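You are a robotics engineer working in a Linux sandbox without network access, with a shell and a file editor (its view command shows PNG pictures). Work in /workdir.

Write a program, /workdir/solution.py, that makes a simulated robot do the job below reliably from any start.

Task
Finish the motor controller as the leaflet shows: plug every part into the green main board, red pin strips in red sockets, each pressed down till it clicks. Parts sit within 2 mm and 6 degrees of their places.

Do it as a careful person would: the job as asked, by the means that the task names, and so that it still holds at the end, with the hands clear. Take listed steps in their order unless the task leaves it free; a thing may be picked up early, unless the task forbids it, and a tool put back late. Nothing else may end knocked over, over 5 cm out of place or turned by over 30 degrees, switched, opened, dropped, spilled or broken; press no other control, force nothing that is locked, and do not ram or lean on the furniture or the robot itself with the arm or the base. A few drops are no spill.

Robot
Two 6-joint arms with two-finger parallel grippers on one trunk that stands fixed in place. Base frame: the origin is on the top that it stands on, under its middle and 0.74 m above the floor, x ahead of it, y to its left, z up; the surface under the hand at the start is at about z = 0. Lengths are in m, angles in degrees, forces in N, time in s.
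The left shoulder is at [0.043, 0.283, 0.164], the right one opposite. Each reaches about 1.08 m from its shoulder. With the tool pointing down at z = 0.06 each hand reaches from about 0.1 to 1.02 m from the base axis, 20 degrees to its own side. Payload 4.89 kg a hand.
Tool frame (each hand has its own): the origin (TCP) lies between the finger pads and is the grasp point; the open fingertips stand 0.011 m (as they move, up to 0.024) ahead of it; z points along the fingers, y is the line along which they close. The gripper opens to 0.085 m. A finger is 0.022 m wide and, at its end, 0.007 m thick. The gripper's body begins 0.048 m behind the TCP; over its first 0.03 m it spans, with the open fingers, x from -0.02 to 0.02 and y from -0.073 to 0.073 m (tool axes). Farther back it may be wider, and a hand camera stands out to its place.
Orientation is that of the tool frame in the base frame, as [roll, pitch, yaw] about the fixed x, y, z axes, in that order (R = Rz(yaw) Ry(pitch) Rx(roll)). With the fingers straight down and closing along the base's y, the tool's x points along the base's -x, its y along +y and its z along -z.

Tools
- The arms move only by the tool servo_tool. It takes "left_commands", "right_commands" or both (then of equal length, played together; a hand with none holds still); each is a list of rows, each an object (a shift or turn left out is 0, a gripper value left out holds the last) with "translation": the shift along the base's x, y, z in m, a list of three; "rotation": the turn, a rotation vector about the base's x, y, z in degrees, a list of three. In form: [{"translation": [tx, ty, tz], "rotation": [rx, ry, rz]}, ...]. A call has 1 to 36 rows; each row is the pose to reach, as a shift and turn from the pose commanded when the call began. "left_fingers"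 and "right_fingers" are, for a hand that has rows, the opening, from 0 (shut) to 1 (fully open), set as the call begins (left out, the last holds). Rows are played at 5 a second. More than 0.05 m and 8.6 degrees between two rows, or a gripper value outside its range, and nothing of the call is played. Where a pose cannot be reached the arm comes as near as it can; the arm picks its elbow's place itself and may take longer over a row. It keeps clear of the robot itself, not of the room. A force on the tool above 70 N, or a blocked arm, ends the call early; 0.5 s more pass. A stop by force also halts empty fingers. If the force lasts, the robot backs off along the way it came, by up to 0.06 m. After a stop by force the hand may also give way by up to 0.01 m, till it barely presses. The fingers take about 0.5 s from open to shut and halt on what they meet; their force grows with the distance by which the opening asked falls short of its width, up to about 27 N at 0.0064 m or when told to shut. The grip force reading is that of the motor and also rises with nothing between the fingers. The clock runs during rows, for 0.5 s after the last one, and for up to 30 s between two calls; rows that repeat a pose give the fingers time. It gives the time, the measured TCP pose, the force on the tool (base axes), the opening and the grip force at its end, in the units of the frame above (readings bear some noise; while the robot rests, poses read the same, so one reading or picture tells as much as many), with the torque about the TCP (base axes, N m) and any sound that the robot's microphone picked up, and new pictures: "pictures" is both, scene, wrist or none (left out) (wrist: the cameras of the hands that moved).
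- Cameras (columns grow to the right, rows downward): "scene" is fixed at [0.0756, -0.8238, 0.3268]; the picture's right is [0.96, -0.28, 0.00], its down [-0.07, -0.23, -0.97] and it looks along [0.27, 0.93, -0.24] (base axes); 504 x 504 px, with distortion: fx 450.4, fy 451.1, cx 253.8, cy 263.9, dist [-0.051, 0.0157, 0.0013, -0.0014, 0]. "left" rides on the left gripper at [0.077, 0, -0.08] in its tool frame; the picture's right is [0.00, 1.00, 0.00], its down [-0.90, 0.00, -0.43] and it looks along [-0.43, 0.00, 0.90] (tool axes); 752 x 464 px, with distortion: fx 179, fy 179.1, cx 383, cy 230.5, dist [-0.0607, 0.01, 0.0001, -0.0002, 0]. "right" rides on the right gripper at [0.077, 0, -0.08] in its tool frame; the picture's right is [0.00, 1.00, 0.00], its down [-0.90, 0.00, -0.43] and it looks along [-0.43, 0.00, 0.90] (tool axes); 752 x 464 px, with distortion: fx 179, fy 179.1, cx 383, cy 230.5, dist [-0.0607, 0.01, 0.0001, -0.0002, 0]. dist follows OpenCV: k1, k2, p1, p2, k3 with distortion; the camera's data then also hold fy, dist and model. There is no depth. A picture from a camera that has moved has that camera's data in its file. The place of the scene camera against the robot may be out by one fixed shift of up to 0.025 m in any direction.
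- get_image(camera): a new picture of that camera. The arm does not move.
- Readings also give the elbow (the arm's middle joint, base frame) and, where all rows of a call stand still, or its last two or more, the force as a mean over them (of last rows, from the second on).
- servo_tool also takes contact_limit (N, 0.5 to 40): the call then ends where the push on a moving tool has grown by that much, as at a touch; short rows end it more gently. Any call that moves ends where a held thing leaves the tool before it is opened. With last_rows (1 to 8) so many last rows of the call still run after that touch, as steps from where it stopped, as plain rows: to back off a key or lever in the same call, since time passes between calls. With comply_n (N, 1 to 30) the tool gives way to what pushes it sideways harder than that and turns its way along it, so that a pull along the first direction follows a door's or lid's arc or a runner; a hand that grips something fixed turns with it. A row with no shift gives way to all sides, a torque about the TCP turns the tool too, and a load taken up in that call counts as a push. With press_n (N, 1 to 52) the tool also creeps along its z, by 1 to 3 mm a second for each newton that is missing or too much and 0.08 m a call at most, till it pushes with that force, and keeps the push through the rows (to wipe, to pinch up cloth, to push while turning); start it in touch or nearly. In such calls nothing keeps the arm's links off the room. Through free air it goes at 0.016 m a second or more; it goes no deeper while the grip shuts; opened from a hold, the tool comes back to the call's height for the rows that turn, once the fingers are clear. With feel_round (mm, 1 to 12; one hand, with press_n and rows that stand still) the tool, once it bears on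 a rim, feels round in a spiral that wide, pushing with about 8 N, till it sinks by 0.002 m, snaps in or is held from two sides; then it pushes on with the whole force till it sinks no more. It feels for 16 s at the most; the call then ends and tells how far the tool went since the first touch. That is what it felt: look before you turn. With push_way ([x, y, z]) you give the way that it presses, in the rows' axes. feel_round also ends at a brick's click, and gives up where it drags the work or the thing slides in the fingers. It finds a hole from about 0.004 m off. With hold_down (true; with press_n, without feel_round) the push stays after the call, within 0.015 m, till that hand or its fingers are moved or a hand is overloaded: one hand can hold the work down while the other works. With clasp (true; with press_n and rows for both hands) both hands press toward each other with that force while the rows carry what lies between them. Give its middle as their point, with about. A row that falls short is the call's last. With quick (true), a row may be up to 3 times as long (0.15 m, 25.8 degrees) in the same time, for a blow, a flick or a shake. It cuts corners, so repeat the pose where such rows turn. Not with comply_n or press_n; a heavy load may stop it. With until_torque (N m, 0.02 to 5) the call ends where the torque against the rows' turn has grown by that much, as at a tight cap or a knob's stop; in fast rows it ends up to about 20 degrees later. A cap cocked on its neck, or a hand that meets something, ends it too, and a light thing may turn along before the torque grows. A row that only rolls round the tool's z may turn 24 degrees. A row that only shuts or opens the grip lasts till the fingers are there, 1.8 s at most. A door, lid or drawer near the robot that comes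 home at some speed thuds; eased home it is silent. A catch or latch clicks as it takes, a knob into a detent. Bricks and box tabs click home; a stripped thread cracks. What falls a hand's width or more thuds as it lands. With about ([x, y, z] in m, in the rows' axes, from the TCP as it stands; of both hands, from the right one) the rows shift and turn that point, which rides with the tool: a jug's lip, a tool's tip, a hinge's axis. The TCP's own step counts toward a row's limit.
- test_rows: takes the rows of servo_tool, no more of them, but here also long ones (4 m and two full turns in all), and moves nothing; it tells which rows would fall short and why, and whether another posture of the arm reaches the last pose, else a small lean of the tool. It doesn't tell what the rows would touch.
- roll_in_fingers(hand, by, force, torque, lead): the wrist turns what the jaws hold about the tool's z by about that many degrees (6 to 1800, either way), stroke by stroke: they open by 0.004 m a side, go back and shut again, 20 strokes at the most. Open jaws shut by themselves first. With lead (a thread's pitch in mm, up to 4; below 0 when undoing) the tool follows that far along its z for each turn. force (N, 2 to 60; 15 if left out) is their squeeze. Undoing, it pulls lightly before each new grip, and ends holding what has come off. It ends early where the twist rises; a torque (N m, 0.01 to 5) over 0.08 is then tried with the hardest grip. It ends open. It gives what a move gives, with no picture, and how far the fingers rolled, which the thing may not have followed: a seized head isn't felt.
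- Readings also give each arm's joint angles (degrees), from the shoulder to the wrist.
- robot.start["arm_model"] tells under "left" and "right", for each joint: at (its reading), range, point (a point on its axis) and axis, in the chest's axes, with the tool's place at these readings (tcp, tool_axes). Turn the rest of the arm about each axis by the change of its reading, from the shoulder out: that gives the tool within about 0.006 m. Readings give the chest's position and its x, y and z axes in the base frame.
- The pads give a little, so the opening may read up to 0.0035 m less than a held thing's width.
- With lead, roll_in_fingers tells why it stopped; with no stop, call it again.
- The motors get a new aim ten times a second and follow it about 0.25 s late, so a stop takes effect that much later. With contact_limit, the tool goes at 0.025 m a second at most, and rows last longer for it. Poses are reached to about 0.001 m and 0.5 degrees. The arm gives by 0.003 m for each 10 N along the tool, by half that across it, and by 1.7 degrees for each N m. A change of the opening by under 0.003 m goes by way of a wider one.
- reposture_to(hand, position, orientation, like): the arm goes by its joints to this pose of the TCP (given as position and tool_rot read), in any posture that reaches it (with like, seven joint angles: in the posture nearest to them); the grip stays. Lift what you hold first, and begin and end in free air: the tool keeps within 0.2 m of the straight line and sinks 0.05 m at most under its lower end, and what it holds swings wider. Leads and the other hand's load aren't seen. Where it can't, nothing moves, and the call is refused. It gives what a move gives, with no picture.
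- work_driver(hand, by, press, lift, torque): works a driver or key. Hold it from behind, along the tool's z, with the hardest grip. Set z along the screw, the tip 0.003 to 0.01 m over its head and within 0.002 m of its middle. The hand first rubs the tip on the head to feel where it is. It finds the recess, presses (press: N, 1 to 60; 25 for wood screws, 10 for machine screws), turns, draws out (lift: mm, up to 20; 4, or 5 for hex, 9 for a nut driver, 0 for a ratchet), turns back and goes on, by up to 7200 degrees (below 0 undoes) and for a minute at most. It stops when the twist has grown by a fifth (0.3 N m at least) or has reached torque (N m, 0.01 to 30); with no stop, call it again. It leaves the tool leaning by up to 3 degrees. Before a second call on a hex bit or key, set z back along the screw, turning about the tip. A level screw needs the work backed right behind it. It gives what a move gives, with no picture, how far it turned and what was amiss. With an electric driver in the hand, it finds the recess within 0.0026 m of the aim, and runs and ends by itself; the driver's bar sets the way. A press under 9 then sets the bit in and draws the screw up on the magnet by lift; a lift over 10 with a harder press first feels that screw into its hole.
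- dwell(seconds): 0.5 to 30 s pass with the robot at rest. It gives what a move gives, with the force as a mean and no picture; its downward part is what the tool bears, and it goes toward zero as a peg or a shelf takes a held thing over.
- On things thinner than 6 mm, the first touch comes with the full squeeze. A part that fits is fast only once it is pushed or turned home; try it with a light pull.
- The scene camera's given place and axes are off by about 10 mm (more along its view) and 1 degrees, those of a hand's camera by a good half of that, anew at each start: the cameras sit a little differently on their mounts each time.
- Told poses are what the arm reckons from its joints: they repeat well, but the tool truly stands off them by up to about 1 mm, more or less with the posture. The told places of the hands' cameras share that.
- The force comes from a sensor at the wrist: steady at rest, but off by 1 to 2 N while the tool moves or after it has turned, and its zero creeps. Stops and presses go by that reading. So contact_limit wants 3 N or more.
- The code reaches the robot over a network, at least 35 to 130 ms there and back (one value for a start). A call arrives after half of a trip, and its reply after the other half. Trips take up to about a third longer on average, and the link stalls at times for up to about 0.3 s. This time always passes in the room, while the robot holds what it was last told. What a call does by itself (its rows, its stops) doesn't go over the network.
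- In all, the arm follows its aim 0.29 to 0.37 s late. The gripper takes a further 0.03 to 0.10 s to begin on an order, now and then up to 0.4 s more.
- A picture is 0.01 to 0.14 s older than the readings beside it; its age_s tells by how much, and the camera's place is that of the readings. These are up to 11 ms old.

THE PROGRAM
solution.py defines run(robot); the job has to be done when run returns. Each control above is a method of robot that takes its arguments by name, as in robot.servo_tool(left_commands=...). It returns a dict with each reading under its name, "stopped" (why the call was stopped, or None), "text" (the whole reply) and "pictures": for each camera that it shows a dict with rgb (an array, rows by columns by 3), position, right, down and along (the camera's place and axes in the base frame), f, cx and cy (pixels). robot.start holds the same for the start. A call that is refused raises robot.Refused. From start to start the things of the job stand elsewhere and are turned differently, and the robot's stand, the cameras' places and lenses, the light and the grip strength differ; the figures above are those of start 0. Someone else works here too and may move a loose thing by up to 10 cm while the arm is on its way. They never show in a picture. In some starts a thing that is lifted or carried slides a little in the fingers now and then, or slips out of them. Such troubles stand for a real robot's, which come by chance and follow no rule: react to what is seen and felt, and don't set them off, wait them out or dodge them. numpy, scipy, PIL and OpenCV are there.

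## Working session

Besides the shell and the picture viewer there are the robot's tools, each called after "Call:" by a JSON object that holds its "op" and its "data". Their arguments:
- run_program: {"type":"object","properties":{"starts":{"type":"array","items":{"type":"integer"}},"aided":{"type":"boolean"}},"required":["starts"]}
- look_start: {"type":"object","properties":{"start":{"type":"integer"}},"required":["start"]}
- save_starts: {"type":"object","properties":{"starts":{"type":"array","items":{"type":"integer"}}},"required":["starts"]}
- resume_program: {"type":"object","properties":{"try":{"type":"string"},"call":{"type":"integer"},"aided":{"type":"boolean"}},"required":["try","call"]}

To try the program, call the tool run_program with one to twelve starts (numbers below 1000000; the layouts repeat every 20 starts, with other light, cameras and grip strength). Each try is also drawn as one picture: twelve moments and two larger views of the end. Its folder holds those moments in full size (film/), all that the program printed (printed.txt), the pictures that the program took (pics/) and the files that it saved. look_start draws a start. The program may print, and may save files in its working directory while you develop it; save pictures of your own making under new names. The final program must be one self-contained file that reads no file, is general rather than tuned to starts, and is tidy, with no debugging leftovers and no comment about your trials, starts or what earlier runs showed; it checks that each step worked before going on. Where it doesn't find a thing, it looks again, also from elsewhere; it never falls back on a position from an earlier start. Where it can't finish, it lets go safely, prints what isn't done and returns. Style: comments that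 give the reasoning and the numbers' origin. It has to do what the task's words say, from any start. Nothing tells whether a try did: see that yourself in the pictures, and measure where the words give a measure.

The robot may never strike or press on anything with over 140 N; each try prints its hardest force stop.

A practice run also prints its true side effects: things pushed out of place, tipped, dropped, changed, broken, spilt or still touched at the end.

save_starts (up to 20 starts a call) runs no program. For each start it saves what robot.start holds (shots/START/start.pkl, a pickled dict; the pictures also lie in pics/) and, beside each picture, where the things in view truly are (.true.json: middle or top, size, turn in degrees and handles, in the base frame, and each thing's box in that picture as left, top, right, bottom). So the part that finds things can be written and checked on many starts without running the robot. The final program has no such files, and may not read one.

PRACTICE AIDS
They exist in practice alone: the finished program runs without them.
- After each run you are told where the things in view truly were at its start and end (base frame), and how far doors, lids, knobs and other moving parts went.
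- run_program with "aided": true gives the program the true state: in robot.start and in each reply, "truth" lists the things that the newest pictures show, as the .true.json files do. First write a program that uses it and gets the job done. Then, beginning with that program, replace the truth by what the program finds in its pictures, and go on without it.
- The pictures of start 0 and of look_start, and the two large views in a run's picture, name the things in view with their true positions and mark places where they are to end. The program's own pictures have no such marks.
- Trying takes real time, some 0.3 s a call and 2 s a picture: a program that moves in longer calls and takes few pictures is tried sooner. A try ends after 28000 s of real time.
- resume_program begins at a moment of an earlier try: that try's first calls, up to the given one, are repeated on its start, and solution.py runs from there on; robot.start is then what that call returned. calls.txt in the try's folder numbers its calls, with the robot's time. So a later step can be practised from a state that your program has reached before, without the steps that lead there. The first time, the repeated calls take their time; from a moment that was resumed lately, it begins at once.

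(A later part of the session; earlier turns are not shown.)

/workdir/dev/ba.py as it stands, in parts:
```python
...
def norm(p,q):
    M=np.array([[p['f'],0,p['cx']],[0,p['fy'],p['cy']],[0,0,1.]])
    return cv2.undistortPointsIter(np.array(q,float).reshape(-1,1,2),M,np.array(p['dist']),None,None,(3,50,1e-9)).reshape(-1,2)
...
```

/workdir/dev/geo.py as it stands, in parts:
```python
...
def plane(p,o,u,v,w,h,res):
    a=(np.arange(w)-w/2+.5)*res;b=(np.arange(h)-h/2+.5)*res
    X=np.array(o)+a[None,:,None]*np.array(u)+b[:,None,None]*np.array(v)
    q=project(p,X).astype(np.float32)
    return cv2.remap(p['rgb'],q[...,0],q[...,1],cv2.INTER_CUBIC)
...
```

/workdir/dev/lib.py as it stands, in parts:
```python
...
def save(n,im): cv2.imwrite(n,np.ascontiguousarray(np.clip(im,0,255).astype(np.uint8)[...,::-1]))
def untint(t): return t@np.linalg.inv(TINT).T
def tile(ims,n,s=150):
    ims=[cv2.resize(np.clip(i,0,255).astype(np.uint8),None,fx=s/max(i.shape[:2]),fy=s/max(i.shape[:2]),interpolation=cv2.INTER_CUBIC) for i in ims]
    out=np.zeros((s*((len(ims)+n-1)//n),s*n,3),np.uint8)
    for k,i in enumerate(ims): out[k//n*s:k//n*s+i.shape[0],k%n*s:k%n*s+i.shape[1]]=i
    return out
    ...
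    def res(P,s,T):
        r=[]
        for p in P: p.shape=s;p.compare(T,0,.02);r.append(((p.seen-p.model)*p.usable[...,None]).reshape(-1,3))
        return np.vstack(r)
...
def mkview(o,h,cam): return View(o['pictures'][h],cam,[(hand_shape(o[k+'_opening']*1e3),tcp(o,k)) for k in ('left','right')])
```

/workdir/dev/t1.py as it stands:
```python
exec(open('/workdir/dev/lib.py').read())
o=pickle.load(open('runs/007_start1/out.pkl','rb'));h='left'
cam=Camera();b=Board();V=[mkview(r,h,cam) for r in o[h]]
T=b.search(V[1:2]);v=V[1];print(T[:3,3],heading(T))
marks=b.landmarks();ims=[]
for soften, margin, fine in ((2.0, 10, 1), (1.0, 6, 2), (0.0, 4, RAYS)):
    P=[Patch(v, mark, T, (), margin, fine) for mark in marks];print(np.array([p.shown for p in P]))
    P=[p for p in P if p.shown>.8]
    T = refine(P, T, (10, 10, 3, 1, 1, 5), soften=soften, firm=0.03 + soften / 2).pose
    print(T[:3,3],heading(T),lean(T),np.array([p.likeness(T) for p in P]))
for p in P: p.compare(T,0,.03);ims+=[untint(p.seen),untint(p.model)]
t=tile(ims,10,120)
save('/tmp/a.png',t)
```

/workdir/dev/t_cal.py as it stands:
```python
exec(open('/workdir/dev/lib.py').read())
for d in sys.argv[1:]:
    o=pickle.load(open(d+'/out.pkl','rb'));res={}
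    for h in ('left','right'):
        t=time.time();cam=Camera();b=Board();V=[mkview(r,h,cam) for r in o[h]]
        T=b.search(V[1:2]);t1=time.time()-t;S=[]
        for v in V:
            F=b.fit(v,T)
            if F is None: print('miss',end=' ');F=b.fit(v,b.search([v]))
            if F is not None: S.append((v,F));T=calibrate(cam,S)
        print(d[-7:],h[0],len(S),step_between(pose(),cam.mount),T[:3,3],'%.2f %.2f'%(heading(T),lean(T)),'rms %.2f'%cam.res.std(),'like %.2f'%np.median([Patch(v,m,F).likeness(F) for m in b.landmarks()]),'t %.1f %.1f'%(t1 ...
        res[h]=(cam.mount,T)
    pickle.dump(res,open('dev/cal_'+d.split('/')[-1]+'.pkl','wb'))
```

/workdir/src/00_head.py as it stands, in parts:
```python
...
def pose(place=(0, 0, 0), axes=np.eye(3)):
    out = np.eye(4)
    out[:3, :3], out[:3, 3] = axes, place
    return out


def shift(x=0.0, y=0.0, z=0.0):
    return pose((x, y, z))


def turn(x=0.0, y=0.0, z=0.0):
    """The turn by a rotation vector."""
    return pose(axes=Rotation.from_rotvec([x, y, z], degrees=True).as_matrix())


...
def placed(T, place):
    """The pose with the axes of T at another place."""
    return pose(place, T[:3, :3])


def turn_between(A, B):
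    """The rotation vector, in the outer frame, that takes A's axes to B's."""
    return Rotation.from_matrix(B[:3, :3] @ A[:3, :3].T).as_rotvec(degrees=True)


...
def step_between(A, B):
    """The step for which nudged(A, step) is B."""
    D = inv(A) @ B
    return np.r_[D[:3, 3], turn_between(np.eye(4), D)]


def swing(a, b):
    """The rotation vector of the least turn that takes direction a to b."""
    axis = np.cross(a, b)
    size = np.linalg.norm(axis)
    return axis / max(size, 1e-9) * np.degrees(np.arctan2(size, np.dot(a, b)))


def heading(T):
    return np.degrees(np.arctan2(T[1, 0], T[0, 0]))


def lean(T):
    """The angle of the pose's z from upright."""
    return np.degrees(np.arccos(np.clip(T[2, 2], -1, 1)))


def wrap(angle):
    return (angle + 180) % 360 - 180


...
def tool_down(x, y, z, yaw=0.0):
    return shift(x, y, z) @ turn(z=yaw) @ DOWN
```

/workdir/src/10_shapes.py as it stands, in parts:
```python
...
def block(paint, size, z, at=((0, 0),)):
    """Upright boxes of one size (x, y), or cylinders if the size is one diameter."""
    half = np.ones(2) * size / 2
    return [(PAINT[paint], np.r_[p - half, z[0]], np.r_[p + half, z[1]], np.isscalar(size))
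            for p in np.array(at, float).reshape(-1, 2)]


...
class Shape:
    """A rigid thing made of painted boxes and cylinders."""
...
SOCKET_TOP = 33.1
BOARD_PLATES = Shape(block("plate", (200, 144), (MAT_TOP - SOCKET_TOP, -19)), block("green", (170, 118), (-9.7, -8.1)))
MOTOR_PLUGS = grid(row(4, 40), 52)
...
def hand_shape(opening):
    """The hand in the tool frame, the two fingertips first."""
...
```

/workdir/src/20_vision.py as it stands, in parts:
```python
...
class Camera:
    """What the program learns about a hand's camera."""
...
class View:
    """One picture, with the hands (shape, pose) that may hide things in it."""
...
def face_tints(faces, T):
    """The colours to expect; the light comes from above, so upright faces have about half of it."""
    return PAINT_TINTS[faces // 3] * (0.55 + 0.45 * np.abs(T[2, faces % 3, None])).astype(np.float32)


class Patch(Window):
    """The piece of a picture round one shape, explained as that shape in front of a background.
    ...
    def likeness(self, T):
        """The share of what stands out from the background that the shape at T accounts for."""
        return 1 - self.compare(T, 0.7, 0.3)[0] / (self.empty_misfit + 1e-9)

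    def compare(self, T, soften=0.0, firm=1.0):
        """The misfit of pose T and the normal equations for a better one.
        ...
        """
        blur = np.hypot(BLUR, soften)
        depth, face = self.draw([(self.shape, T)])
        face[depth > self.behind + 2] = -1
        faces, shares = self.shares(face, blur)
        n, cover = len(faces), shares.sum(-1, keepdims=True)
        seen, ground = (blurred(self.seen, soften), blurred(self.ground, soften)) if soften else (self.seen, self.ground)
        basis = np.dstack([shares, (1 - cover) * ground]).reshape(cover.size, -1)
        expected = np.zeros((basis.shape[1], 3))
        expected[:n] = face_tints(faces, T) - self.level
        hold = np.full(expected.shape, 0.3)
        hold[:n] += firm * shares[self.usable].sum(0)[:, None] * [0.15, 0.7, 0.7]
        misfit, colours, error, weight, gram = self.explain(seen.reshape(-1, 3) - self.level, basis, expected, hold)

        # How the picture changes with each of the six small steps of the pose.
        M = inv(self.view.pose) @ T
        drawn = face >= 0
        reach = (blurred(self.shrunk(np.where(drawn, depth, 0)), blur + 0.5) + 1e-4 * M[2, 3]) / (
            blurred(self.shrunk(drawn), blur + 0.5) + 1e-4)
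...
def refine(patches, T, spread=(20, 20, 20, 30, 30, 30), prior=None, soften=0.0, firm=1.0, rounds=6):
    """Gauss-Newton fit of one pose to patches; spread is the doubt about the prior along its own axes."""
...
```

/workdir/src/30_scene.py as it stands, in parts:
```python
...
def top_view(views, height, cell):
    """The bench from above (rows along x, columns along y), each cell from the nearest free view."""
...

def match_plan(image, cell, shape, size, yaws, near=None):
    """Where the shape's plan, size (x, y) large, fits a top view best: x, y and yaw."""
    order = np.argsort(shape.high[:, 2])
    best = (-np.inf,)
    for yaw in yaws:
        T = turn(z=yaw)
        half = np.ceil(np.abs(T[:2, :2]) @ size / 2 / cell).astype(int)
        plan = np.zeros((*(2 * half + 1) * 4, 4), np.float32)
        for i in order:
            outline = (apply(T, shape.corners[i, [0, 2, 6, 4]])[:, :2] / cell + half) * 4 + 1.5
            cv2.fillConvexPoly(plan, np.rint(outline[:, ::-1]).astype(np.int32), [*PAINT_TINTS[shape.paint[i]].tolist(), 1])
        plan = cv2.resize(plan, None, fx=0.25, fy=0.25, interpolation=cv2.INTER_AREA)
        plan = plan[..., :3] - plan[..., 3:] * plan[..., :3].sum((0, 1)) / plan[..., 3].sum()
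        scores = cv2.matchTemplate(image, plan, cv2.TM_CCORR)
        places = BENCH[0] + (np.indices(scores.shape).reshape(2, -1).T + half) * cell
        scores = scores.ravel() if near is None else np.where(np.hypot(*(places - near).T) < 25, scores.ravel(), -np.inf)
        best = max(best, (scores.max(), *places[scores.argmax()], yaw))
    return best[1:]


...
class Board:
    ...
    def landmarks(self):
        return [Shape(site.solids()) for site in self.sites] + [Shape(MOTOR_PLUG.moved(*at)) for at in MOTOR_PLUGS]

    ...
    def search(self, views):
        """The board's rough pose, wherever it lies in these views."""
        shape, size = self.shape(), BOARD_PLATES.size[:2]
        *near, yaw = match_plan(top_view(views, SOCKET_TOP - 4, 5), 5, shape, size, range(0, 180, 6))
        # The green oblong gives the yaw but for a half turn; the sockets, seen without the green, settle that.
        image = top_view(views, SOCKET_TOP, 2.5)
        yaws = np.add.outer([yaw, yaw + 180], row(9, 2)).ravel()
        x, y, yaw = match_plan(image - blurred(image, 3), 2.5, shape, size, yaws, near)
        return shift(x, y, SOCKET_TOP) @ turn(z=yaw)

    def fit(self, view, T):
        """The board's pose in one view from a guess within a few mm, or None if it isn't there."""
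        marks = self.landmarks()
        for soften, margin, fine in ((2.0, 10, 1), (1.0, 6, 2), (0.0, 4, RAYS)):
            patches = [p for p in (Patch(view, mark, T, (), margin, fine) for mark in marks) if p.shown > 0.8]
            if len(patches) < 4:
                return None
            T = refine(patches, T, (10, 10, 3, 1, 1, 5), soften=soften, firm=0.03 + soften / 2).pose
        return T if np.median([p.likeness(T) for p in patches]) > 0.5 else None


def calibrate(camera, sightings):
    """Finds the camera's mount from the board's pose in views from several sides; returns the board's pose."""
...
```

View /tmp/a.png

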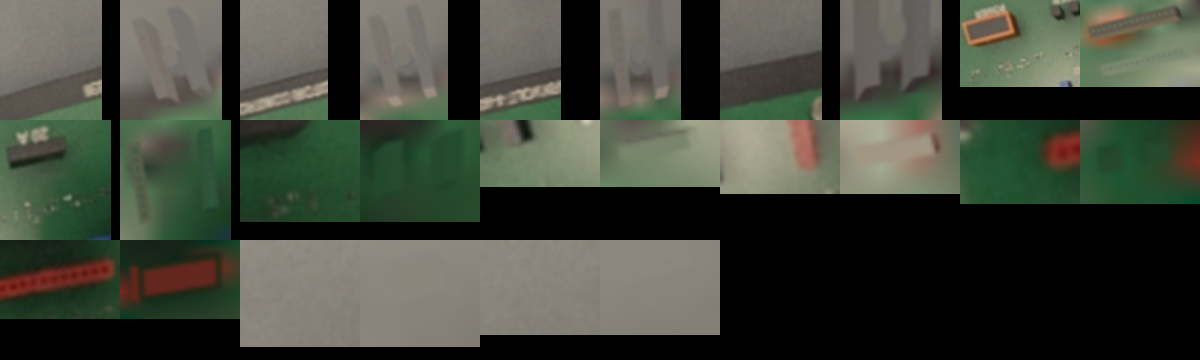

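```bash
cd /workdir && cat > dev/t2.py <<'E'
exec(open('/workdir/dev/lib.py').read())
ims=[]
for d in sorted(glob.glob('runs/007_*')):
    o=pickle.load(open(d+'/out.pkl','rb'));cam=Camera();b=Board()
    t=[t for r in o['survey'] for t in r['truth'] if 'main' in t['name']][0];print(d,t['centre'],t['yaw'])
    shape,size=b.shape(),BOARD_PLATES.size[:2]
    for V in ([mkview(r,h,cam) for r in o['survey'] for h in ('left','right')],[mkview(o['left'][1],'left',cam)],[mkview(o['right'][1],'right',cam)]):
        im=top_view(V, SOCKET_TOP - 4, 5);T=b.search(V)
        print('   ',np.array(match_plan(im, 5, shape, size, range(0, 180, 6))),T[:2,3],round(heading(T)))
    V=[mkview(r,h,cam) for r in o['survey'] for h in ('left','right')]
    ims.append(untint(top_view(V,20,2)))
save('/tmp/a.png',np.vstack([np.hstack(ims[i:i+2]) for i in (0,2,4)]))
E
python3 dev/t2.py
```

```text
runs/007_start1 [0.327, 0.124, 0.021] -89.0
    [290 120  90] [287.5 125. ] 90
    [290 120  90] [290.  127.5] 90
    [290 120  90] [290.  117.5] 92
runs/007_start18 [0.237, -0.145, 0.021] 132.0
    [ 245 -145  132] [ 242.5 -145. ] 132
    [ 235 -140  132] [ 232.5 -140. ] 132
    [ 245 -145  132] [ 242.5 -145. ] 132
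runs/007_start5 [0.372, 0.021, 0.021] -91.0
    [330  25  84] [330.  25.] 80
    [335  30  90] [357.5  25. ] -90
    [325  20  90] [325.  20.] 88
runs/007_start6 [0.337, -0.03, 0.021] -89.0
    [300 -20  90] [302.5 -17.5] -90
    [315 -35 114] [327.5 -37.5] -68
    [300 -25  90] [302.5 -32.5] 92
runs/007_start8 [0.321, -0.001, 0.021] -162.0
    [305  25  18] [315.   17.5] -164
    [305  35  18] [307.5  35. ] 18
    [310  25  18] [315.   27.5] 20
runs/007_start9 [0.413, -0.072, 0.021] -111.0
    [375 -60  72] [380.  -57.5] 70
    [380 -60  72] [400.  -72.5] -102
    [375 -65  72] [397.5 -75. ] -102
```

View /tmp/a.png

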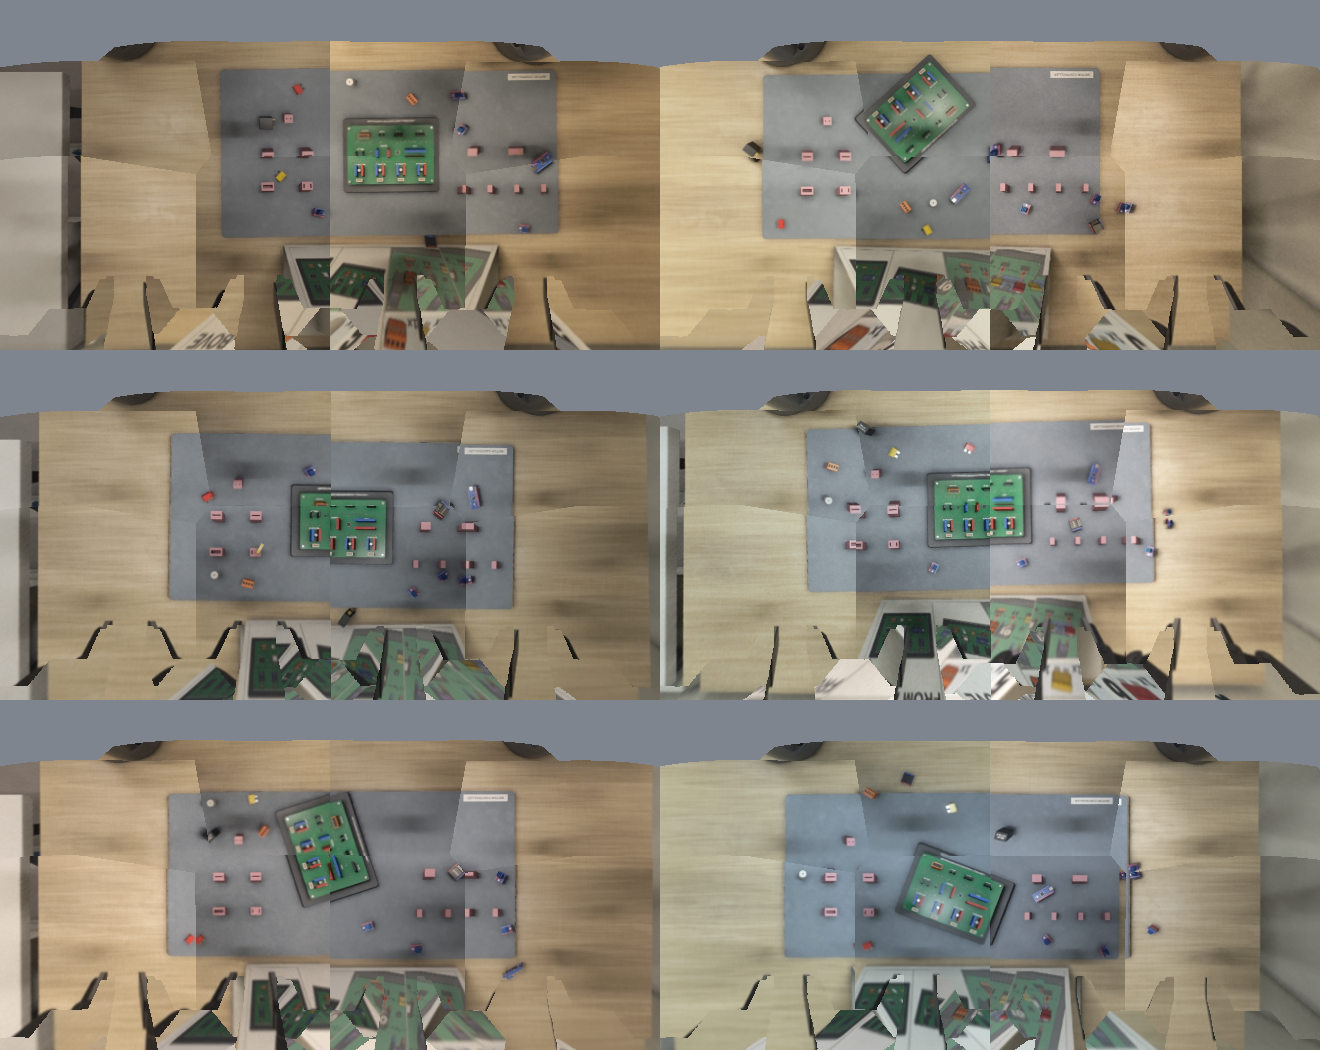

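```bash
cd /workdir && python3 - <<'E'
p='src/30_scene.py';s=open(p).read()
s=s.replace('''        shape, size = self.shape(), BOARD_PLATES.size[:2]
        *near, yaw = match_plan(top_view(views, SOCKET_TOP - 4, 5), 5, shape, size, range(0, 180, 6))''','''        shape = Shape(self.shape().solids, block("mat", BOARD_PLATES.size[:2] + 50, (-30, -29)))
        *near, yaw = match_plan(top_view(views, SOCKET_TOP - 8, 5), 5, shape, range(0, 180, 6))''')
s=s.replace("2.5, shape, size, yaws, near)","2.5, shape, yaws, near)")
s=s.replace('''def match_plan(image, cell, shape, size, yaws, near=None):
    """Where the shape's plan, size (x, y) large, fits a top view best: x, y and yaw."""''','''def match_plan(image, cell, shape, yaws, near=None):
    """Where the shape's plan fits a top view best: x, y and yaw."""''')
s=s.replace("@ size / 2 / cell","@ shape.size[:2] / 2 / cell")
open(p,'w').write(s)
E
sed -i 's/block("green", (170, 118)/block("green", (180, 124)/' src/10_shapes.py
python3 dev/t2.py; python3 dev/t1.py;python3 dev/t_cal.py runs/007_*
```

```text
runs/007_start1 [0.327, 0.124, 0.021] -89.0
[327.5 120.   33.1] -90.00000000000001
[1.   1.   1.   1.   1.   1.   1.   1.   1.   0.99 1.   0.99 0.99 0.99 0.99]
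[328.01 120.66  30.39] -89.42270128319261 1.4576587547660789 [0.3  0.5  0.44 0.41 0.59 0.18 0.52 0.45 0.42 0.33 0.56 0.41 0.46 0.36 0.21]
[1.   1.   1.   1.   1.   1.   1.   1.   1.   0.99 1.   0.99 0.99 0.99 0.99]
[328.05 120.59  30.36] -89.35880392458863 0.7359314226832593 [0.05 0.46 0.53 0.58 0.65 0.14 0.62 0.56 0.54 0.34 0.58 0.42 0.47 0.5  0.33]
[1.   1.   1.   1.   1.   1.   1.   1.   1.   0.99 1.   0.99 0.99 0.99 0.99]
[328.08 120.58  30.21] -89.34503393030012 0.3655989482651462 [0.37 0.57 0.46 0.57 0.62 0.03 0.65 0.45 0.37 0.31 0.62 0.32 0.41 0.48 0.34]
miss miss _start1 l 1 [-0.01  1.43 -3.08 -0.01 -0.01 -0.  ] [331.83 124.05  33.08] -89.37 0.30 rms 0.16 like 0.17 t 0.5 4.8
miss miss miss Traceback (most recent call last):
  File "/workdir/dev/t2.py", line 9, in <module>
    print('   ',np.array(match_plan(im, 5, shape, size, range(0, 180, 6))),T[:2,3],round(heading(T)))
                         ~~~~~~~~~~^^^^^^^^^^^^^^^^^^^^^^^^^^^^^^^^^^^^^^
  File "/workdir/src/30_scene.py", line 34, in match_plan
    scores = scores.ravel() if near is None else np.where(np.hypot(*(places - near).T) < 25, scores.ravel(), -np.inf)
                                                                     ~~~~~~~^~~~~~
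ValueError: operands could not be broadcast together with shapes (20424,2) (30,) 
Traceback (most recent call last):
  File "/workdir/dev/t_cal.py", line 11, in <module>
    print(d[-7:],h[0],len(S),step_between(pose(),cam.mount),T[:3,3],'%.2f %.2f'%(heading(T),lean(T)),'rms %.2f'%cam.res.std(),'like %.2f'%np.median([Patch(v,m,F).likeness(F) for m in b.landmarks()]),'t %.1f %.1f'%(t1,time.time()-t))
                                                                                                                                                     ~~~~~^^^^^^^
  File "/workdir/src/20_vision.py", line 155, in __init__
    spots = view.pixels(apply(T, shape.corners.reshape(-1, 3)))
                        ~~~~~^^^^^^^^^^^^^^^^^^^^^^^^^^^^^^^^^
  File "/workdir/src/00_head.py", line 35, in apply
    return np.asarray(points, float) @ T[:3, :3].T + T[:3, 3]
                                       ~^^^^^^^^
TypeError: 'NoneType' object is not subscriptable
```

View /tmp/a.png

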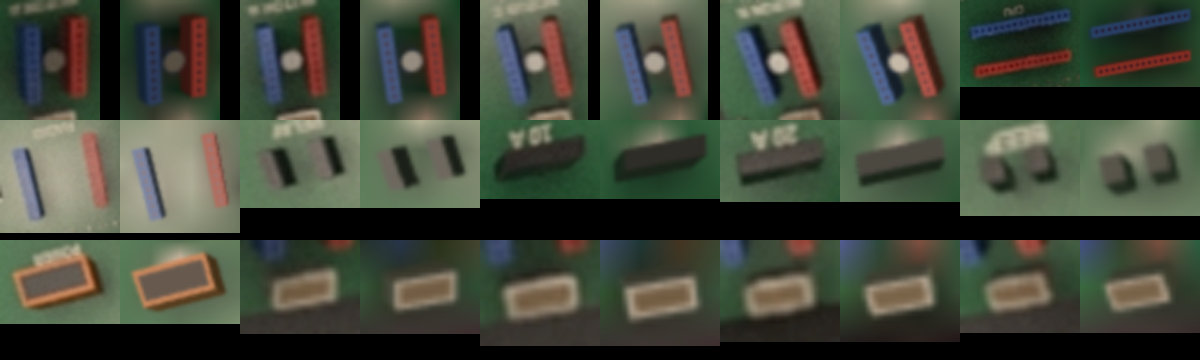

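```bash
cd /workdir && python3 - <<'E'
p='src/20_vision.py';s=open(p).read()
s=s.replace('''        expected = np.zeros((basis.shape[1], 3))
        expected[:n] = face_tints(faces, T) - self.level
''','''        tints = face_tints(faces, T)
        plain = shares @ tints
        inner = plain * cover ** 3 * self.usable[..., None]
        light = np.clip((inner * seen * cover).sum() / ((inner * plain).sum() + 1e-9), 0.55, 1.5)
        expected = np.zeros((basis.shape[1], 3))
        expected[:n] = light * tints - self.level
''')
open(p,'w').write(s)
p='src/30_scene.py';s=open(p).read()
s=s.replace("for p in patches]) > 0.5 else","for p in patches]) > 0.2 else")
open(p,'w').write(s)
E
sed -i 's/shape, size, range/shape, range/' dev/t2.py; python3 dev/t2.py | cut -c1-80;python3 dev/t_cal.py runs/007_*
```

```text
runs/007_start1 [0.327, 0.124, 0.021] -89.0
    [290 115  90] [327.5 120. ] -90
    [290 125  90] [327.5 120. ] -90
    [290 120  90] [327.5 120. ] -90
runs/007_start18 [0.237, -0.145, 0.021] 132.0
    [ 245 -145  132] [ 242.5 -145. ] 132
    [ 235 -140  132] [ 232.5 -140. ] 132
    [ 245 -145  132] [ 242.5 -145. ] 132
runs/007_start5 [0.372, 0.021, 0.021] -91.0
    [330  25  84] [375.  25.] -90
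    [335  30  90] [375.  25.] -90
    [320  20  90] [362.5  20. ] -90
runs/007_start6 [0.337, -0.03, 0.021] -89.0
    [300 -20  90] [340.  -27.5] -90
    [315 -35 114] [335. -25.] -86
    [300 -20  90] [337.5 -25. ] -90
runs/007_start8 [0.321, -0.001, 0.021] -162.0
    [305  30  18] [315.   -7.5] -162
    [305  35  18] [320.   -2.5] -162
    [305  25  18] [320. -10.] -162
runs/007_start9 [0.413, -0.072, 0.021] -111.0
    [375 -60  72] [412.5 -77.5] -110
    [380 -55  72] [415. -75.] -110
    [375 -70  72] [412.5 -77.5] -110
_start1 l 3 [ 6.06 -0.14 -4.83  0.61 -0.05 -0.  ] [325.22 122.84  33.06] -89.37 0.12 rms 5.28 like -0.09 t 0.4 2.3
_start1 r 3 [10.66  4.87 14.93  2.75 -0.38  0.04] [333.38 122.67  33.14] -89.17 1.51 rms 29.92 like -0.31 t 0.4 2.8
miss miss start18 l 3 [-10.26   7.88  11.01   1.32   0.54   1.14] [ 240.24 -143.55   33.15] 131.12 0.57 rms 7.16 like -0.14 t 0.4 4.9
start18 r 3 [ 3.86 -3.96 -4.19  0.87 -0.43 -0.15] [ 238.63 -142.75   33.09] 132.33 0.31 rms 2.63 like -0.01 t 0.4 2.7
_start5 l 3 [-7.94 -0.28 -0.71  1.12  0.18  0.5 ] [373.6   20.32  33.12] -90.95 0.34 rms 2.90 like -0.10 t 0.4 2.2
miss miss _start5 r 3 [ 2.22 10.09 16.81  0.02 -0.3  -0.31] [374.33  19.02  33.13] -90.60 0.15 rms 9.54 like -0.51 t 0.4 4.6
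miss miss _start6 l 3 [-5.8  19.94 -8.44  0.74 -0.11 -0.13] [338.29 -27.25  33.05] -88.79 0.20 rms 14.47 like -0.60 t 0.4 4.6
_start6 r 3 [-4.31  0.8  -7.01  0.99 -0.66 -0.28] [333.46 -28.17  33.06] -88.56 0.56 rms 6.31 like -0.08 t 0.4 2.3
_start8 l 3 [ 0.4  -2.72 10.06 -0.27 -0.25 -0.08] [321.23  -1.87  33.15] -162.15 0.12 rms 7.61 like 0.23 t 0.4 2.9
miss miss _start8 r 3 [12.1   6.92 -4.02 -0.3  -0.17  0.18] [324.47  -3.96  33.06] -162.10 0.13 rms 8.34 like -0.36 t 0.4 4.6
_start9 l 3 [ 1.91 -1.09 -6.73 -0.23  0.27  0.19] [411.73 -72.63  33.07] -111.13 0.06 rms 4.22 like 0.21 t 0.4 2.2
_start9 r 3 [ 7.06  3.08 -3.3  -0.32 -0.41 -0.04] [414.45 -73.17  33.06] -110.81 0.16 rms 5.64 like -0.04 t 0.4 2.9
```

```bash
cd /workdir && cat > dev/t1.py <<'E'
exec(open('/workdir/dev/lib.py').read())
o=pickle.load(open('runs/007_start1/out.pkl','rb'));h='right'
cam=Camera();b=Board();V=[mkview(r,h,cam) for r in o[h]]
marks=b.landmarks();ims=[]
for v in V:
  T=b.search([v]);print(T[:3,3],heading(T))
  for soften, margin, fine in ((2.0, 10, 1),(2.0, 10, 1), (1.0, 6, 2), (0.0, 4, RAYS), (0.0, 4, RAYS)):
    P=[Patch(v, mark, T, (), margin, fine) for mark in marks]
    P=[p for p in P if p.shown>.8]
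    T = refine(P, T, (10, 10, 8, 1, 1, 5), soften=soften, firm=0.03 + soften / 2).pose
    print(T[:3,3],'%.2f %.2f'%(heading(T),lean(T)),np.array([p.likeness(T) for p in P]))
  for p in P: p.compare(T,0,.03);ims+=[untint(p.seen),untint(p.model)]
t=tile(ims,15,90)
save('/tmp/a.png',t)
E
python3 dev/t1.py
```

```text
[335.  125.   33.1] -90.00000000000001
[334.36 123.97  41.44] -89.03 0.85 [0.6  0.65 0.7  0.63 0.84 0.69 0.34 0.36 0.47 0.23 0.77 0.24 0.27 0.41 0.33]
[334.37 123.96  41.5 ] -89.00 0.88 [0.57 0.65 0.7  0.53 0.84 0.75 0.34 0.53 0.46 0.25 0.76 0.34 0.43 0.46 0.38]
[334.35 124.03  41.15] -89.01 0.75 [0.73 0.68 0.79 0.74 0.86 0.7  0.28 0.55 0.51 0.29 0.82 0.48 0.61 0.62 0.66]
[334.35 124.07  40.97] -89.02 0.63 [0.77 0.69 0.75 0.73 0.86 0.68 0.37 0.33 0.41 0.29 0.82 0.55 0.64 0.66 0.69]
[334.35 124.07  40.98] -89.02 0.63 [0.77 0.69 0.75 0.72 0.86 0.72 0.37 0.31 0.41 0.21 0.82 0.55 0.64 0.66 0.69]
[327.5 120.   33.1] -90.00000000000001
[327.7  118.86  41.15] -88.95 0.81 [0.67 0.68 0.68 0.49 0.66 0.63 0.56 0.58 0.58 0.42 0.63 0.23 0.2  0.17 0.31]
[327.68 118.84  41.15] -88.97 0.99 [0.59 0.65 0.65 0.53 0.66 0.72 0.57 0.46 0.56 0.41 0.72 0.32 0.38 0.4  0.42]
[327.67 118.89  40.86] -88.98 0.80 [0.73 0.71 0.65 0.6  0.72 0.59 0.66 0.62 0.66 0.44 0.76 0.45 0.48 0.38 0.56]
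[327.71 118.92  40.74] -88.97 0.65 [0.75 0.72 0.63 0.52 0.69 0.65 0.73 0.59 0.59 0.4  0.75 0.54 0.54 0.44 0.59]
[327.71 118.92  40.74] -88.97 0.65 [0.76 0.72 0.63 0.54 0.7  0.66 0.73 0.59 0.59 0.4  0.75 0.53 0.54 0.44 0.61]
[322.5 125.   33.1] -90.00000000000001
[322.71 124.57  41.46] -89.02 0.77 [0.56 0.6  0.65 0.64 0.7  0.64 0.44 0.59 0.64 0.46 0.67 0.44 0.36 0.3  0.2 ]
[322.71 124.58  41.46] -89.03 0.84 [0.59 0.55 0.59 0.51 0.71 0.65 0.42 0.47 0.59 0.53 0.68 0.36 0.33 0.28]
[322.7  124.59  41.25] -89.04 0.76 [0.62 0.59 0.7  0.7  0.72 0.64 0.46 0.65 0.67 0.53 0.75 0.55 0.55 0.49]
[322.7  124.6   41.08] -89.04 0.65 [0.62 0.6  0.71 0.69 0.72 0.69 0.44 0.6  0.64 0.43 0.72 0.62 0.59 0.55]
[322.71 124.6   41.08] -89.04 0.65 [0.62 0.6  0.71 0.69 0.72 0.69 0.44 0.6  0.63 0.41 0.73 0.62 0.59 0.55 0.38]
```

View /tmp/a.png

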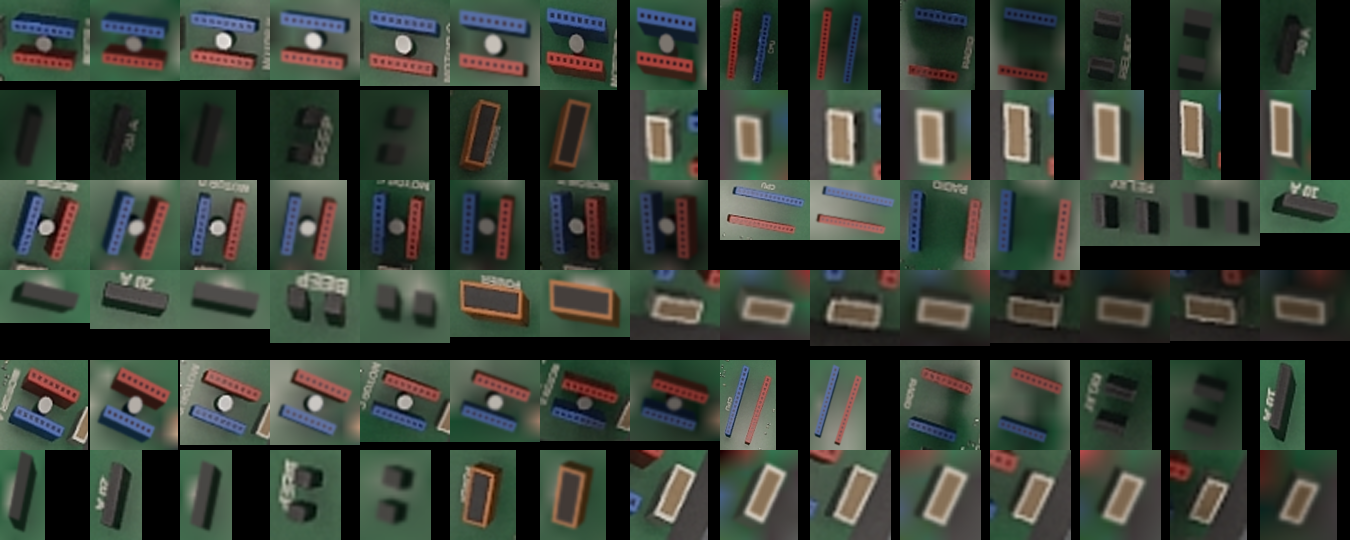

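```bash
cd /workdir && python3 - <<'E'
p='src/30_scene.py';s=open(p).read()
s=s.replace("for p in patches]) > 0.2 else","for p in patches]) > 0.4 else").replace("(10, 10, 3, 1, 1, 5)","(10, 10, 8, 1, 1, 5)")
open(p,'w').write(s)
E
cat > dev/t_cal.py <<'E'
exec(open('/workdir/dev/lib.py').read())
for d in sys.argv[1:]:
    o=pickle.load(open(d+'/out.pkl','rb'));res={}
    for h in ('left','right'):
        t=time.time();cam=Camera();b=Board();V=[mkview(r,h,cam) for r in o[h]]
        S=[(v,b.fit(v,b.search([v]))) for v in V];S=[s for s in S if s[1] is not None]
        T=calibrate(cam,S)
        print(d[-7:],h[0],len(S),step_between(pose(),cam.mount),T[:3,3],'%.2f %.2f'%(heading(T),lean(T)),'rms %.2f'%cam.res.std(),np.array([np.median([Patch(v,m,T,(),4).likeness(T) for m in b.landmarks()]) for v in V]),'t %.1f'%(time.time()-t))
        res[h]=(cam.mount,T)
    pickle.dump(res,open('dev/cal_'+d.split('/')[-1]+'.pkl','wb'))
E
python3 dev/t_cal.py runs/007_*
```

```text
_start1 l 3 [ 3.86  1.27 -2.86  0.33  0.03 -0.02] [327.82 124.56  33.08] -89.31 0.05 rms 0.63 [0.61 0.54 0.54] t 3.4
_start1 r 3 [ 4.64 -0.7   8.22  0.49  0.37  0.2 ] [328.54 124.83  33.14] -89.03 0.02 rms 0.57 [0.68 0.59 0.61] t 3.5
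start18 l 3 [-6.79  4.84  5.65  0.78  0.36  0.85] [ 237.14 -145.22   33.12] 131.26 0.08 rms 0.72 [0.5  0.61 0.57] t 3.9
start18 r 3 [ 2.3  -2.74 -2.67  0.51 -0.3  -0.16] [ 238.07 -144.74   33.09] 132.40 0.07 rms 0.36 [0.62 0.63 0.6 ] t 3.6
_start5 l 3 [-4.63 -0.43 -0.58  0.66  0.22  0.21] [372.58  21.28  33.09] -90.69 0.13 rms 0.40 [0.68 0.61 0.62] t 3.2
_start5 r 3 [ 1.38  6.99 10.51 -0.03 -0.13 -0.18] [372.54  21.75  33.13] -90.64 0.09 rms 0.90 [0.66 0.63 0.61] t 3.6
_start6 l 2 [-4.99 10.55 -9.42  0.5  -0.04 -0.  ] [336.42 -29.64  33.03] -88.86 0.08 rms 0.63 [0.59 0.54 0.46] t 3.8
_start6 r 3 [-2.55  1.51 -4.94  0.6  -0.44 -0.19] [336.08 -29.47  33.08] -88.56 0.19 rms 0.52 [0.61 0.58 0.55] t 3.3
_start8 l 3 [ 0.84 -2.17  7.75 -0.15 -0.15 -0.09] [320.92  -1.77  33.15] -162.11 0.05 rms 0.45 [0.65 0.55 0.61] t 4.1
_start8 r 3 [ 8.21  3.96 -4.61 -0.18 -0.03  0.07] [320.89  -2.03  33.06] -161.93 0.10 rms 0.60 [0.65 0.56 0.54] t 3.6
_start9 l 3 [ 1.11 -0.09 -4.37 -0.17  0.18  0.08] [412.91 -71.86  33.08] -111.07 0.06 rms 0.48 [0.61 0.6  0.59] t 3.4
_start9 r 3 [ 4.6   1.6  -3.2  -0.28 -0.21  0.06] [412.53 -72.24  33.07] -110.80 0.21 rms 0.94 [0.55 0.53 0.51] t 4.2
```

```bash
cd /workdir && python3 - <<'E'
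import pickle,json,glob,numpy as np
for s in range(20):
    o=pickle.load(open(f'shots/{s}/start.pkl','rb'))
    th={t['name']+str(t['centre']):t for f in glob.glob(f'shots/{s}/pics/*.true.json') for t in json.load(open(f))['things']}
    m=[t for t in th.values() if 'mat' in t['name']][0]
    am=o['arm_model']['left']
    if s==0: print(am if not isinstance(am,dict) else {k:(v if k!='joints' else v[:2]) for k,v in am.items()}); print([k for k in o if k!='pictures'])
    print(s,o['chest position'],o['left_position'],o['right_position'],m['foot_top_z'],len(th))
E
```

```text
{'at': [7.14, 5.89, 0.0, 98.33, 104.21, 89.97, 7.18], 'range': [[-170.0, 170.0], [-95.0, 112.0], [0.0, 0.0], [2.0, 164.0], [-66.0, 273.0], [-170.0, 170.0], [-175.0, 175.0]], 'point': [[0.06, 0.42, 0.0], [0.0429, 0.2831, 0.0], [0.0429, 0.2831, 0.0], [0.1024, 0.4076, 0.4228], [0.4795, 0.3604, 0.3265], [0.4637, 0.2344, 0.3265], [0.5629, 0.2219, 0.2265]], 'axis': [[0.0, 0.0, -1.0], [0.1243, 0.9922, 0.0], [0.0, 0.0, 0.0], [0.1243, 0.9922, 0.0], [-0.1243, -0.9922, 0.0], [0.9922, -0.1243, -0.0001], [0.0001, 0.0005, 1.0]], 'slides': [False, False, False, False, False, False, False], 'tcp': [0.5629, 0.2218, 0.0845], 'tool_axes': [[-1.0, -0.0008, 0.0001], [-0.0008, 1.0, -0.0005], [-0.0001, -0.0005, -1.0]]}
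['stopped', 'text', 'time', 'left_position', 'left_tool_rot', 'left_force', 'left_ft_torque', 'left_opening', 'left_gripper_force', 'left_joint angles', 'left_elbow', 'right_position', 'right_tool_rot', 'right_force', 'right_ft_torque', 'right_opening', 'right_gripper_force', 'right_joint angles', 'right_elbow', 'chest position', 'chest axes', 'arm_model']
0 [0.0, 0.0, 0.1641] [0.563, 0.2218, 0.2483] [0.5722, -0.2392, 0.2896] [0.0, 0.027] 14
1 [0.0001, -0.0, 0.1641] [0.4987, 0.3569, 0.2622] [0.541, -0.1503, 0.2732] [0.0, 0.027] 14Traceback (most recent call last):
  File "<stdin>", line 5, in <module>
IndexError: list index out of range
```

```bash
cd /workdir && python3 - <<'E'
import pickle,json,glob,numpy as np
for s in range(20):
    o=pickle.load(open(f'shots/{s}/start.pkl','rb'))
    th={t['name']+str(t['centre']):t for f in glob.glob(f'shots/{s}/pics/*.true.json') for t in json.load(open(f))['things']}
    m=[t['foot_top_z'] for t in th.values() if 'mat' in t['name'] or 'main' in t['name']]
    print(s,o['chest position'],o['left_position'],o['right_position'],m,len(th),o['left_tool_rot'])
E
```

```text
0 [0.0, 0.0, 0.1641] [0.563, 0.2218, 0.2483] [0.5722, -0.2392, 0.2896] [[0.008, 0.033], [0.0, 0.027]] 14 [180.0, 0.0, -180.0]
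1 [0.0001, -0.0, 0.1641] [0.4987, 0.3569, 0.2622] [0.541, -0.1503, 0.2732] [[0.008, 0.033], [0.0, 0.027]] 14 [-180.0, 0.0, -180.0]
2 [-0.0, -0.0001, 0.1639] [0.5987, 0.268, 0.3452] [0.5683, -0.2904, 0.3481] [[0.008, 0.033]] 13 [-180.0, 0.0, -179.9]
3 [-0.0, -0.0001, 0.1638] [0.6236, 0.3246, 0.2607] [0.5243, -0.1989, 0.2981] [[0.008, 0.033], [0.0, 0.027]] 14 [180.0, 0.1, 180.0]
4 [0.0001, 0.0001, 0.1639] [0.5591, 0.365, 0.3224] [0.5244, -0.1989, 0.2667] [[0.008, 0.033], [0.0, 0.027]] 14 [-180.0, 0.0, -180.0]
5 [-0.0001, 0.0001, 0.1641] [0.5366, 0.3199, 0.2871] [0.5856, -0.2619, 0.326] [[0.008, 0.033], [0.0, 0.027]] 14 [-180.0, 0.2, 180.0]
6 [-0.0002, 0.0002, 0.164] [0.5484, 0.119, 0.3517] [0.6461, -0.3052, 0.2961] [[0.008, 0.033], [0.0, 0.027]] 14 [180.0, 0.0, -179.9]
7 [0.0001, 0.0, 0.1639] [0.6653, 0.3516, 0.2775] [0.5943, -0.2163, 0.3545] [[0.008, 0.033]] 13 [-180.0, 0.0, 180.0]
8 [-0.0001, 0.0001, 0.164] [0.5674, 0.3379, 0.2554] [0.5483, -0.1184, 0.325] [[0.008, 0.033], [0.0, 0.027]] 14 [180.0, 0.0, 180.0]
9 [-0.0002, -0.0, 0.1641] [0.5462, 0.1289, 0.3461] [0.5422, -0.2728, 0.2641] [[0.008, 0.033], [0.0, 0.027]] 14 [-180.0, 0.0, -180.0]
10 [-0.0, 0.0, 0.1639] [0.4911, 0.2709, 0.2654] [0.5918, -0.1303, 0.2563] [[0.008, 0.033], [0.0, 0.027]] 14 [179.9, -0.1, 180.0]
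11 [-0.0002, 0.0, 0.1639] [0.5058, 0.2441, 0.2593] [0.5269, -0.1921, 0.3376] [[0.008, 0.033], [0.0, 0.027]] 14 [179.9, -0.1, -179.9]
12 [-0.0001, 0.0001, 0.164] [0.5139, 0.2252, 0.3503] [0.5329, -0.1747, 0.2927] [[0.008, 0.033], [0.0, 0.027]] 14 [180.0, 0.0, 180.0]
13 [0.0001, -0.0, 0.1639] [0.5733, 0.2097, 0.3137] [0.6457, -0.3477, 0.279] [[0.008, 0.033]] 13 [-180.0, 0.0, -179.9]
14 [-0.0001, 0.0, 0.1641] [0.6355, 0.1951, 0.2862] [0.5607, -0.2857, 0.3319] [[0.007, 0.033], [0.0, 0.027]] 14 [-180.0, 0.0, 180.0]
15 [0.0001, -0.0, 0.164] [0.4138, 0.4742, 0.2636] [0.4751, 0.0144, 0.2971] [[0.008, 0.033], [0.0, 0.027]] 14 [179.8, 0.0, -179.7]
16 [0.0, 0.0002, 0.164] [0.543, 0.1404, 0.3154] [0.5811, -0.284, 0.2801] [[0.008, 0.033], [0.0, 0.027]] 14 [-180.0, 0.0, 180.0]
17 [0.0, -0.0001, 0.164] [0.5458, 0.1304, 0.2561] [0.5988, -0.351, 0.2499] [[0.008, 0.033], [0.0, 0.027]] 14 [180.0, 0.0, -179.9]
18 [-0.0001, 0.0001, 0.1641] [0.5083, 0.2379, 0.2749] [0.5995, -0.2208, 0.3271] [[0.008, 0.033], [0.0, 0.027]] 14 [-180.0, 0.0, -180.0]
19 [0.0, -0.0, 0.1639] [0.5332, 0.4011, 0.2871] [0.5456, -0.1282, 0.3088] [[0.008, 0.033], [0.0, 0.027]] 14 [180.0, 0.0, -180.0]
```

```bash
cd /workdir && cat > src/40_arms.py <<'E'
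# ------------------------------------------------------------------ arms

ROW_SHIFT, ROW_TURN, ROW_COUNT = 48, 8.3, 36     # just within servo_tool's limits
FULL_OPENING = 85


class Trouble(Exception):
    """A step didn't work out; whoever catches this looks again and starts anew."""


class Arm:
    def __init__(self, side, start):
        self.side, self.sign = side, 1 if side == "left" else -1
        self.base = np.array(start["arm_model"][side]["point"][0][:2]) * 1000
        self.camera = Camera()
        self.read(start)
        self.aim = self.pose     # the commanded pose, to which rows refer

    def read(self, reply):
        axes = Rotation.from_euler("xyz", reply[self.side + "_tool_rot"], degrees=True).as_matrix()
        self.pose = pose(np.array(reply[self.side + "_position"]) * 1000, axes)
        self.opening = np.clip(reply[self.side + "_opening"] * 1000, 0, FULL_OPENING)
        self.force = np.array(reply[self.side + "_force"])

    def bearing(self, T):
        """Which way the arm points: its wrist lies 242 mm behind the TCP and 127 mm beside its plane."""
        wrist = T[:2, 3] - 242 * T[:2, 2] - self.base
        return np.degrees(np.arctan2(wrist[1], wrist[0]) + self.sign * np.arcsin(min(1, 127 / np.hypot(*wrist))))

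    def coordinates(self, T):
        """Place, tilt and yaw, the yaw within the half turn to either side that the last joint allows."""
        tilt, middle = swing(-UP, T[:3, 2]), self.bearing(T)
        return np.r_[T[:3, 3], tilt[:2], middle + wrap(heading(inv(turn(*tilt)) @ T @ DOWN) - middle)]

    def path(self, way, pace=1.0):
        """One pose for each row on the way through these poses."""
        marks = [self.coordinates(T) for T in [self.aim, *way]]
        out = []
        for a, b in zip(marks, marks[1:]):
            length = max(np.linalg.norm((b - a)[:3]) / ROW_SHIFT, np.linalg.norm((b - a)[3:]) / ROW_TURN * 1.1)
            steps = np.linspace(a, b, int(length / pace) + 2)[1:]
            out += [shift(*q[:3]) @ turn(*q[3:5]) @ turn(z=q[5]) @ DOWN for q in steps]
        return out

    def rows(self, poses):
        return {self.side + "_commands": [
            dict(translation=((T - self.aim)[:3, 3] / 1000).tolist(), rotation=turn_between(self.aim, T).tolist())
            for T in poses]}


class Rig:
    """Both arms, and the calls that move them."""

    def __init__(self, robot):
        self.robot = robot
        self.arms = [Arm(side, robot.start) for side in ("left", "right")]

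    def other(self, arm):
        return self.arms[arm is self.arms[0]]

    def move(self, ways, opening=None, pace=1.0, **options):
        """Moves each arm through its poses and returns the last reply."""
        paths = {arm: arm.path(way, pace) for arm, way in ways.items()}
        count = max(map(len, paths.values())) + 1        # the last pose twice, as the arm follows late
        for first in range(0, count, ROW_COUNT):
            call = dict(options)
            for arm, path in paths.items():
                piece = (path + path[-1:] * count)[first:min(count, first + ROW_COUNT)]
                call.update(arm.rows(piece))
                if opening is not None:
                    call[arm.side + "_fingers"] = float(np.clip(opening / FULL_OPENING, 0, 1))
                arm.aim = piece[-1]
            reply = self.robot.servo_tool(**call)
            for arm in self.arms:
                arm.read(reply)
            if reply["stopped"] or "out of reach" in reply["text"] or "press_n" in options:
                for arm in paths:
                    arm.aim = arm.pose
                break
        return reply

    def look(self, arm):
        picture = self.robot.get_image(camera=arm.side)["pictures"][arm.side]
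        return View(picture, arm.camera, [(hand_shape(a.opening), a.pose) for a in self.arms])
E
cat > dev/x.py <<'E'
exec(open('/workdir/dev/lib.py').read())
KNOWN=('time','left_','right_','chest','left joints','right joints')
def extra(o): return [l[:260] for l in o['text'].split('\n') if l and not l.startswith(KNOWN)]
class XRig(Rig):
    def go(s,a,*way,tag='',**k):
        o=s.move({a:list(way)},**k);e=extra(o)
        if tag or e: print(tag,a.side[0],o['time'],'at',a.pose[:3,3].round(1),'err',(a.pose-way[-1])[:3,3].round(1),turn_between(way[-1],a.pose).round(1),'F',a.force,'op %.1f'%a.opening,e or '')
        return o
    def snap(s,a):
        v=s.look(a);return dict(rgb=v.rgb,told=v.told,focal=v.focal,centre=v.centre,lens=v.lens,size=v.size,mount=a.camera.mount,gain=a.camera.gain,side=a.side,arms={b.side:(b.opening,b.pose) for b in s.arms})
def unsnap(d,cam=None):
    v=View.__new__(View);v.__dict__.update({k:d[k] for k in ('rgb','told','focal','centre','lens','size')});v.camera=cam or Camera(d['mount'],d['gain']);v.hands=[(hand_shape(o),T) for o,T in d['arms'].values()];return v
E
cat > solution.py <<'E'
exec(open('/workdir/dev/x.py').read())
def run(robot):
    g=XRig(robot);L,R=g.arms;b=Board();out={}
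    g.move({a:[tool_down(450,a.sign*330,250)] for a in g.arms},opening=30)
    T=b.search([g.look(a) for a in g.arms]);print(T[:3,3],heading(T))
    for a in g.arms:
        S=[];snaps=[]
        g.move({g.other(a):[tool_down(420,-a.sign*420,300)]})
        for yaw,tx,ty,dy in ((0,0,0,0),(-90,0,0,40),(-40,25,0,0),(20,-25,0,0),(80,0,0,-40)):
            P=shift(*T[:3,3])@turn(z=yaw*a.sign)@turn(tx,ty)@shift(70,dy,75)@DOWN
            g.go(a,P);d=g.snap(a);snaps.append(d);v=unsnap(d,a.camera);F=b.fit(v,b.search([v]))
            if F is not None:S.append((v,F))
        B=calibrate(a.camera,S);print(len(S),step_between(pose(),a.camera.mount),B[:3,3],heading(B),lean(B),a.camera.res.std())
        out[a.side]=dict(mount=a.camera.mount,board=B,snaps=snaps)
    pickle.dump(out,open('out.pkl','wb'))
    # how do small corrections behave
    for k in range(4):
        P=tool_down(380+20*k,-100+15*k,70,20*k);g.go(R,P,tag='big')
        for i in range(3):
            g.go(R,P@inv(R.pose)@R.aim);print('   ',(R.pose-P)[:3,3].round(2),turn_between(P,R.pose).round(2))
        g.go(R,shift(z=-10)@R.aim);print('  dn',(R.pose-P)[:3,3].round(2))
        g.go(R,shift(z=-3)@R.aim,contact_limit=3);print('  dn',(R.pose-P)[:3,3].round(2))
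    g.go(R,tool_down(400,-330,120))
    for r in (170,200,230):
      for az in (0,35,60):
        s=''
        for yaw in range(-150,181,30):
            x,y=60+r*np.cos(np.radians(az)),-420+r*np.sin(np.radians(az))
            P=tool_down(x,y,32);P=tool_down(x,y,32,R.bearing(P)+yaw-15)
            o=robot.test_rows(**R.rows(R.path([placed(P,[60+300*np.cos(np.radians(az)),-420+300*np.sin(np.radians(az)),120]),shift(z=60)@P,P],3)))
            s+='.' if 'every row' in o['text'] else 'B' if 'body' in o['text'] else 'J' if 'joint' in o['text'] else 'x'
        print(r,az,s)
    print(o['text'])
E

```

```text
(no output)
```

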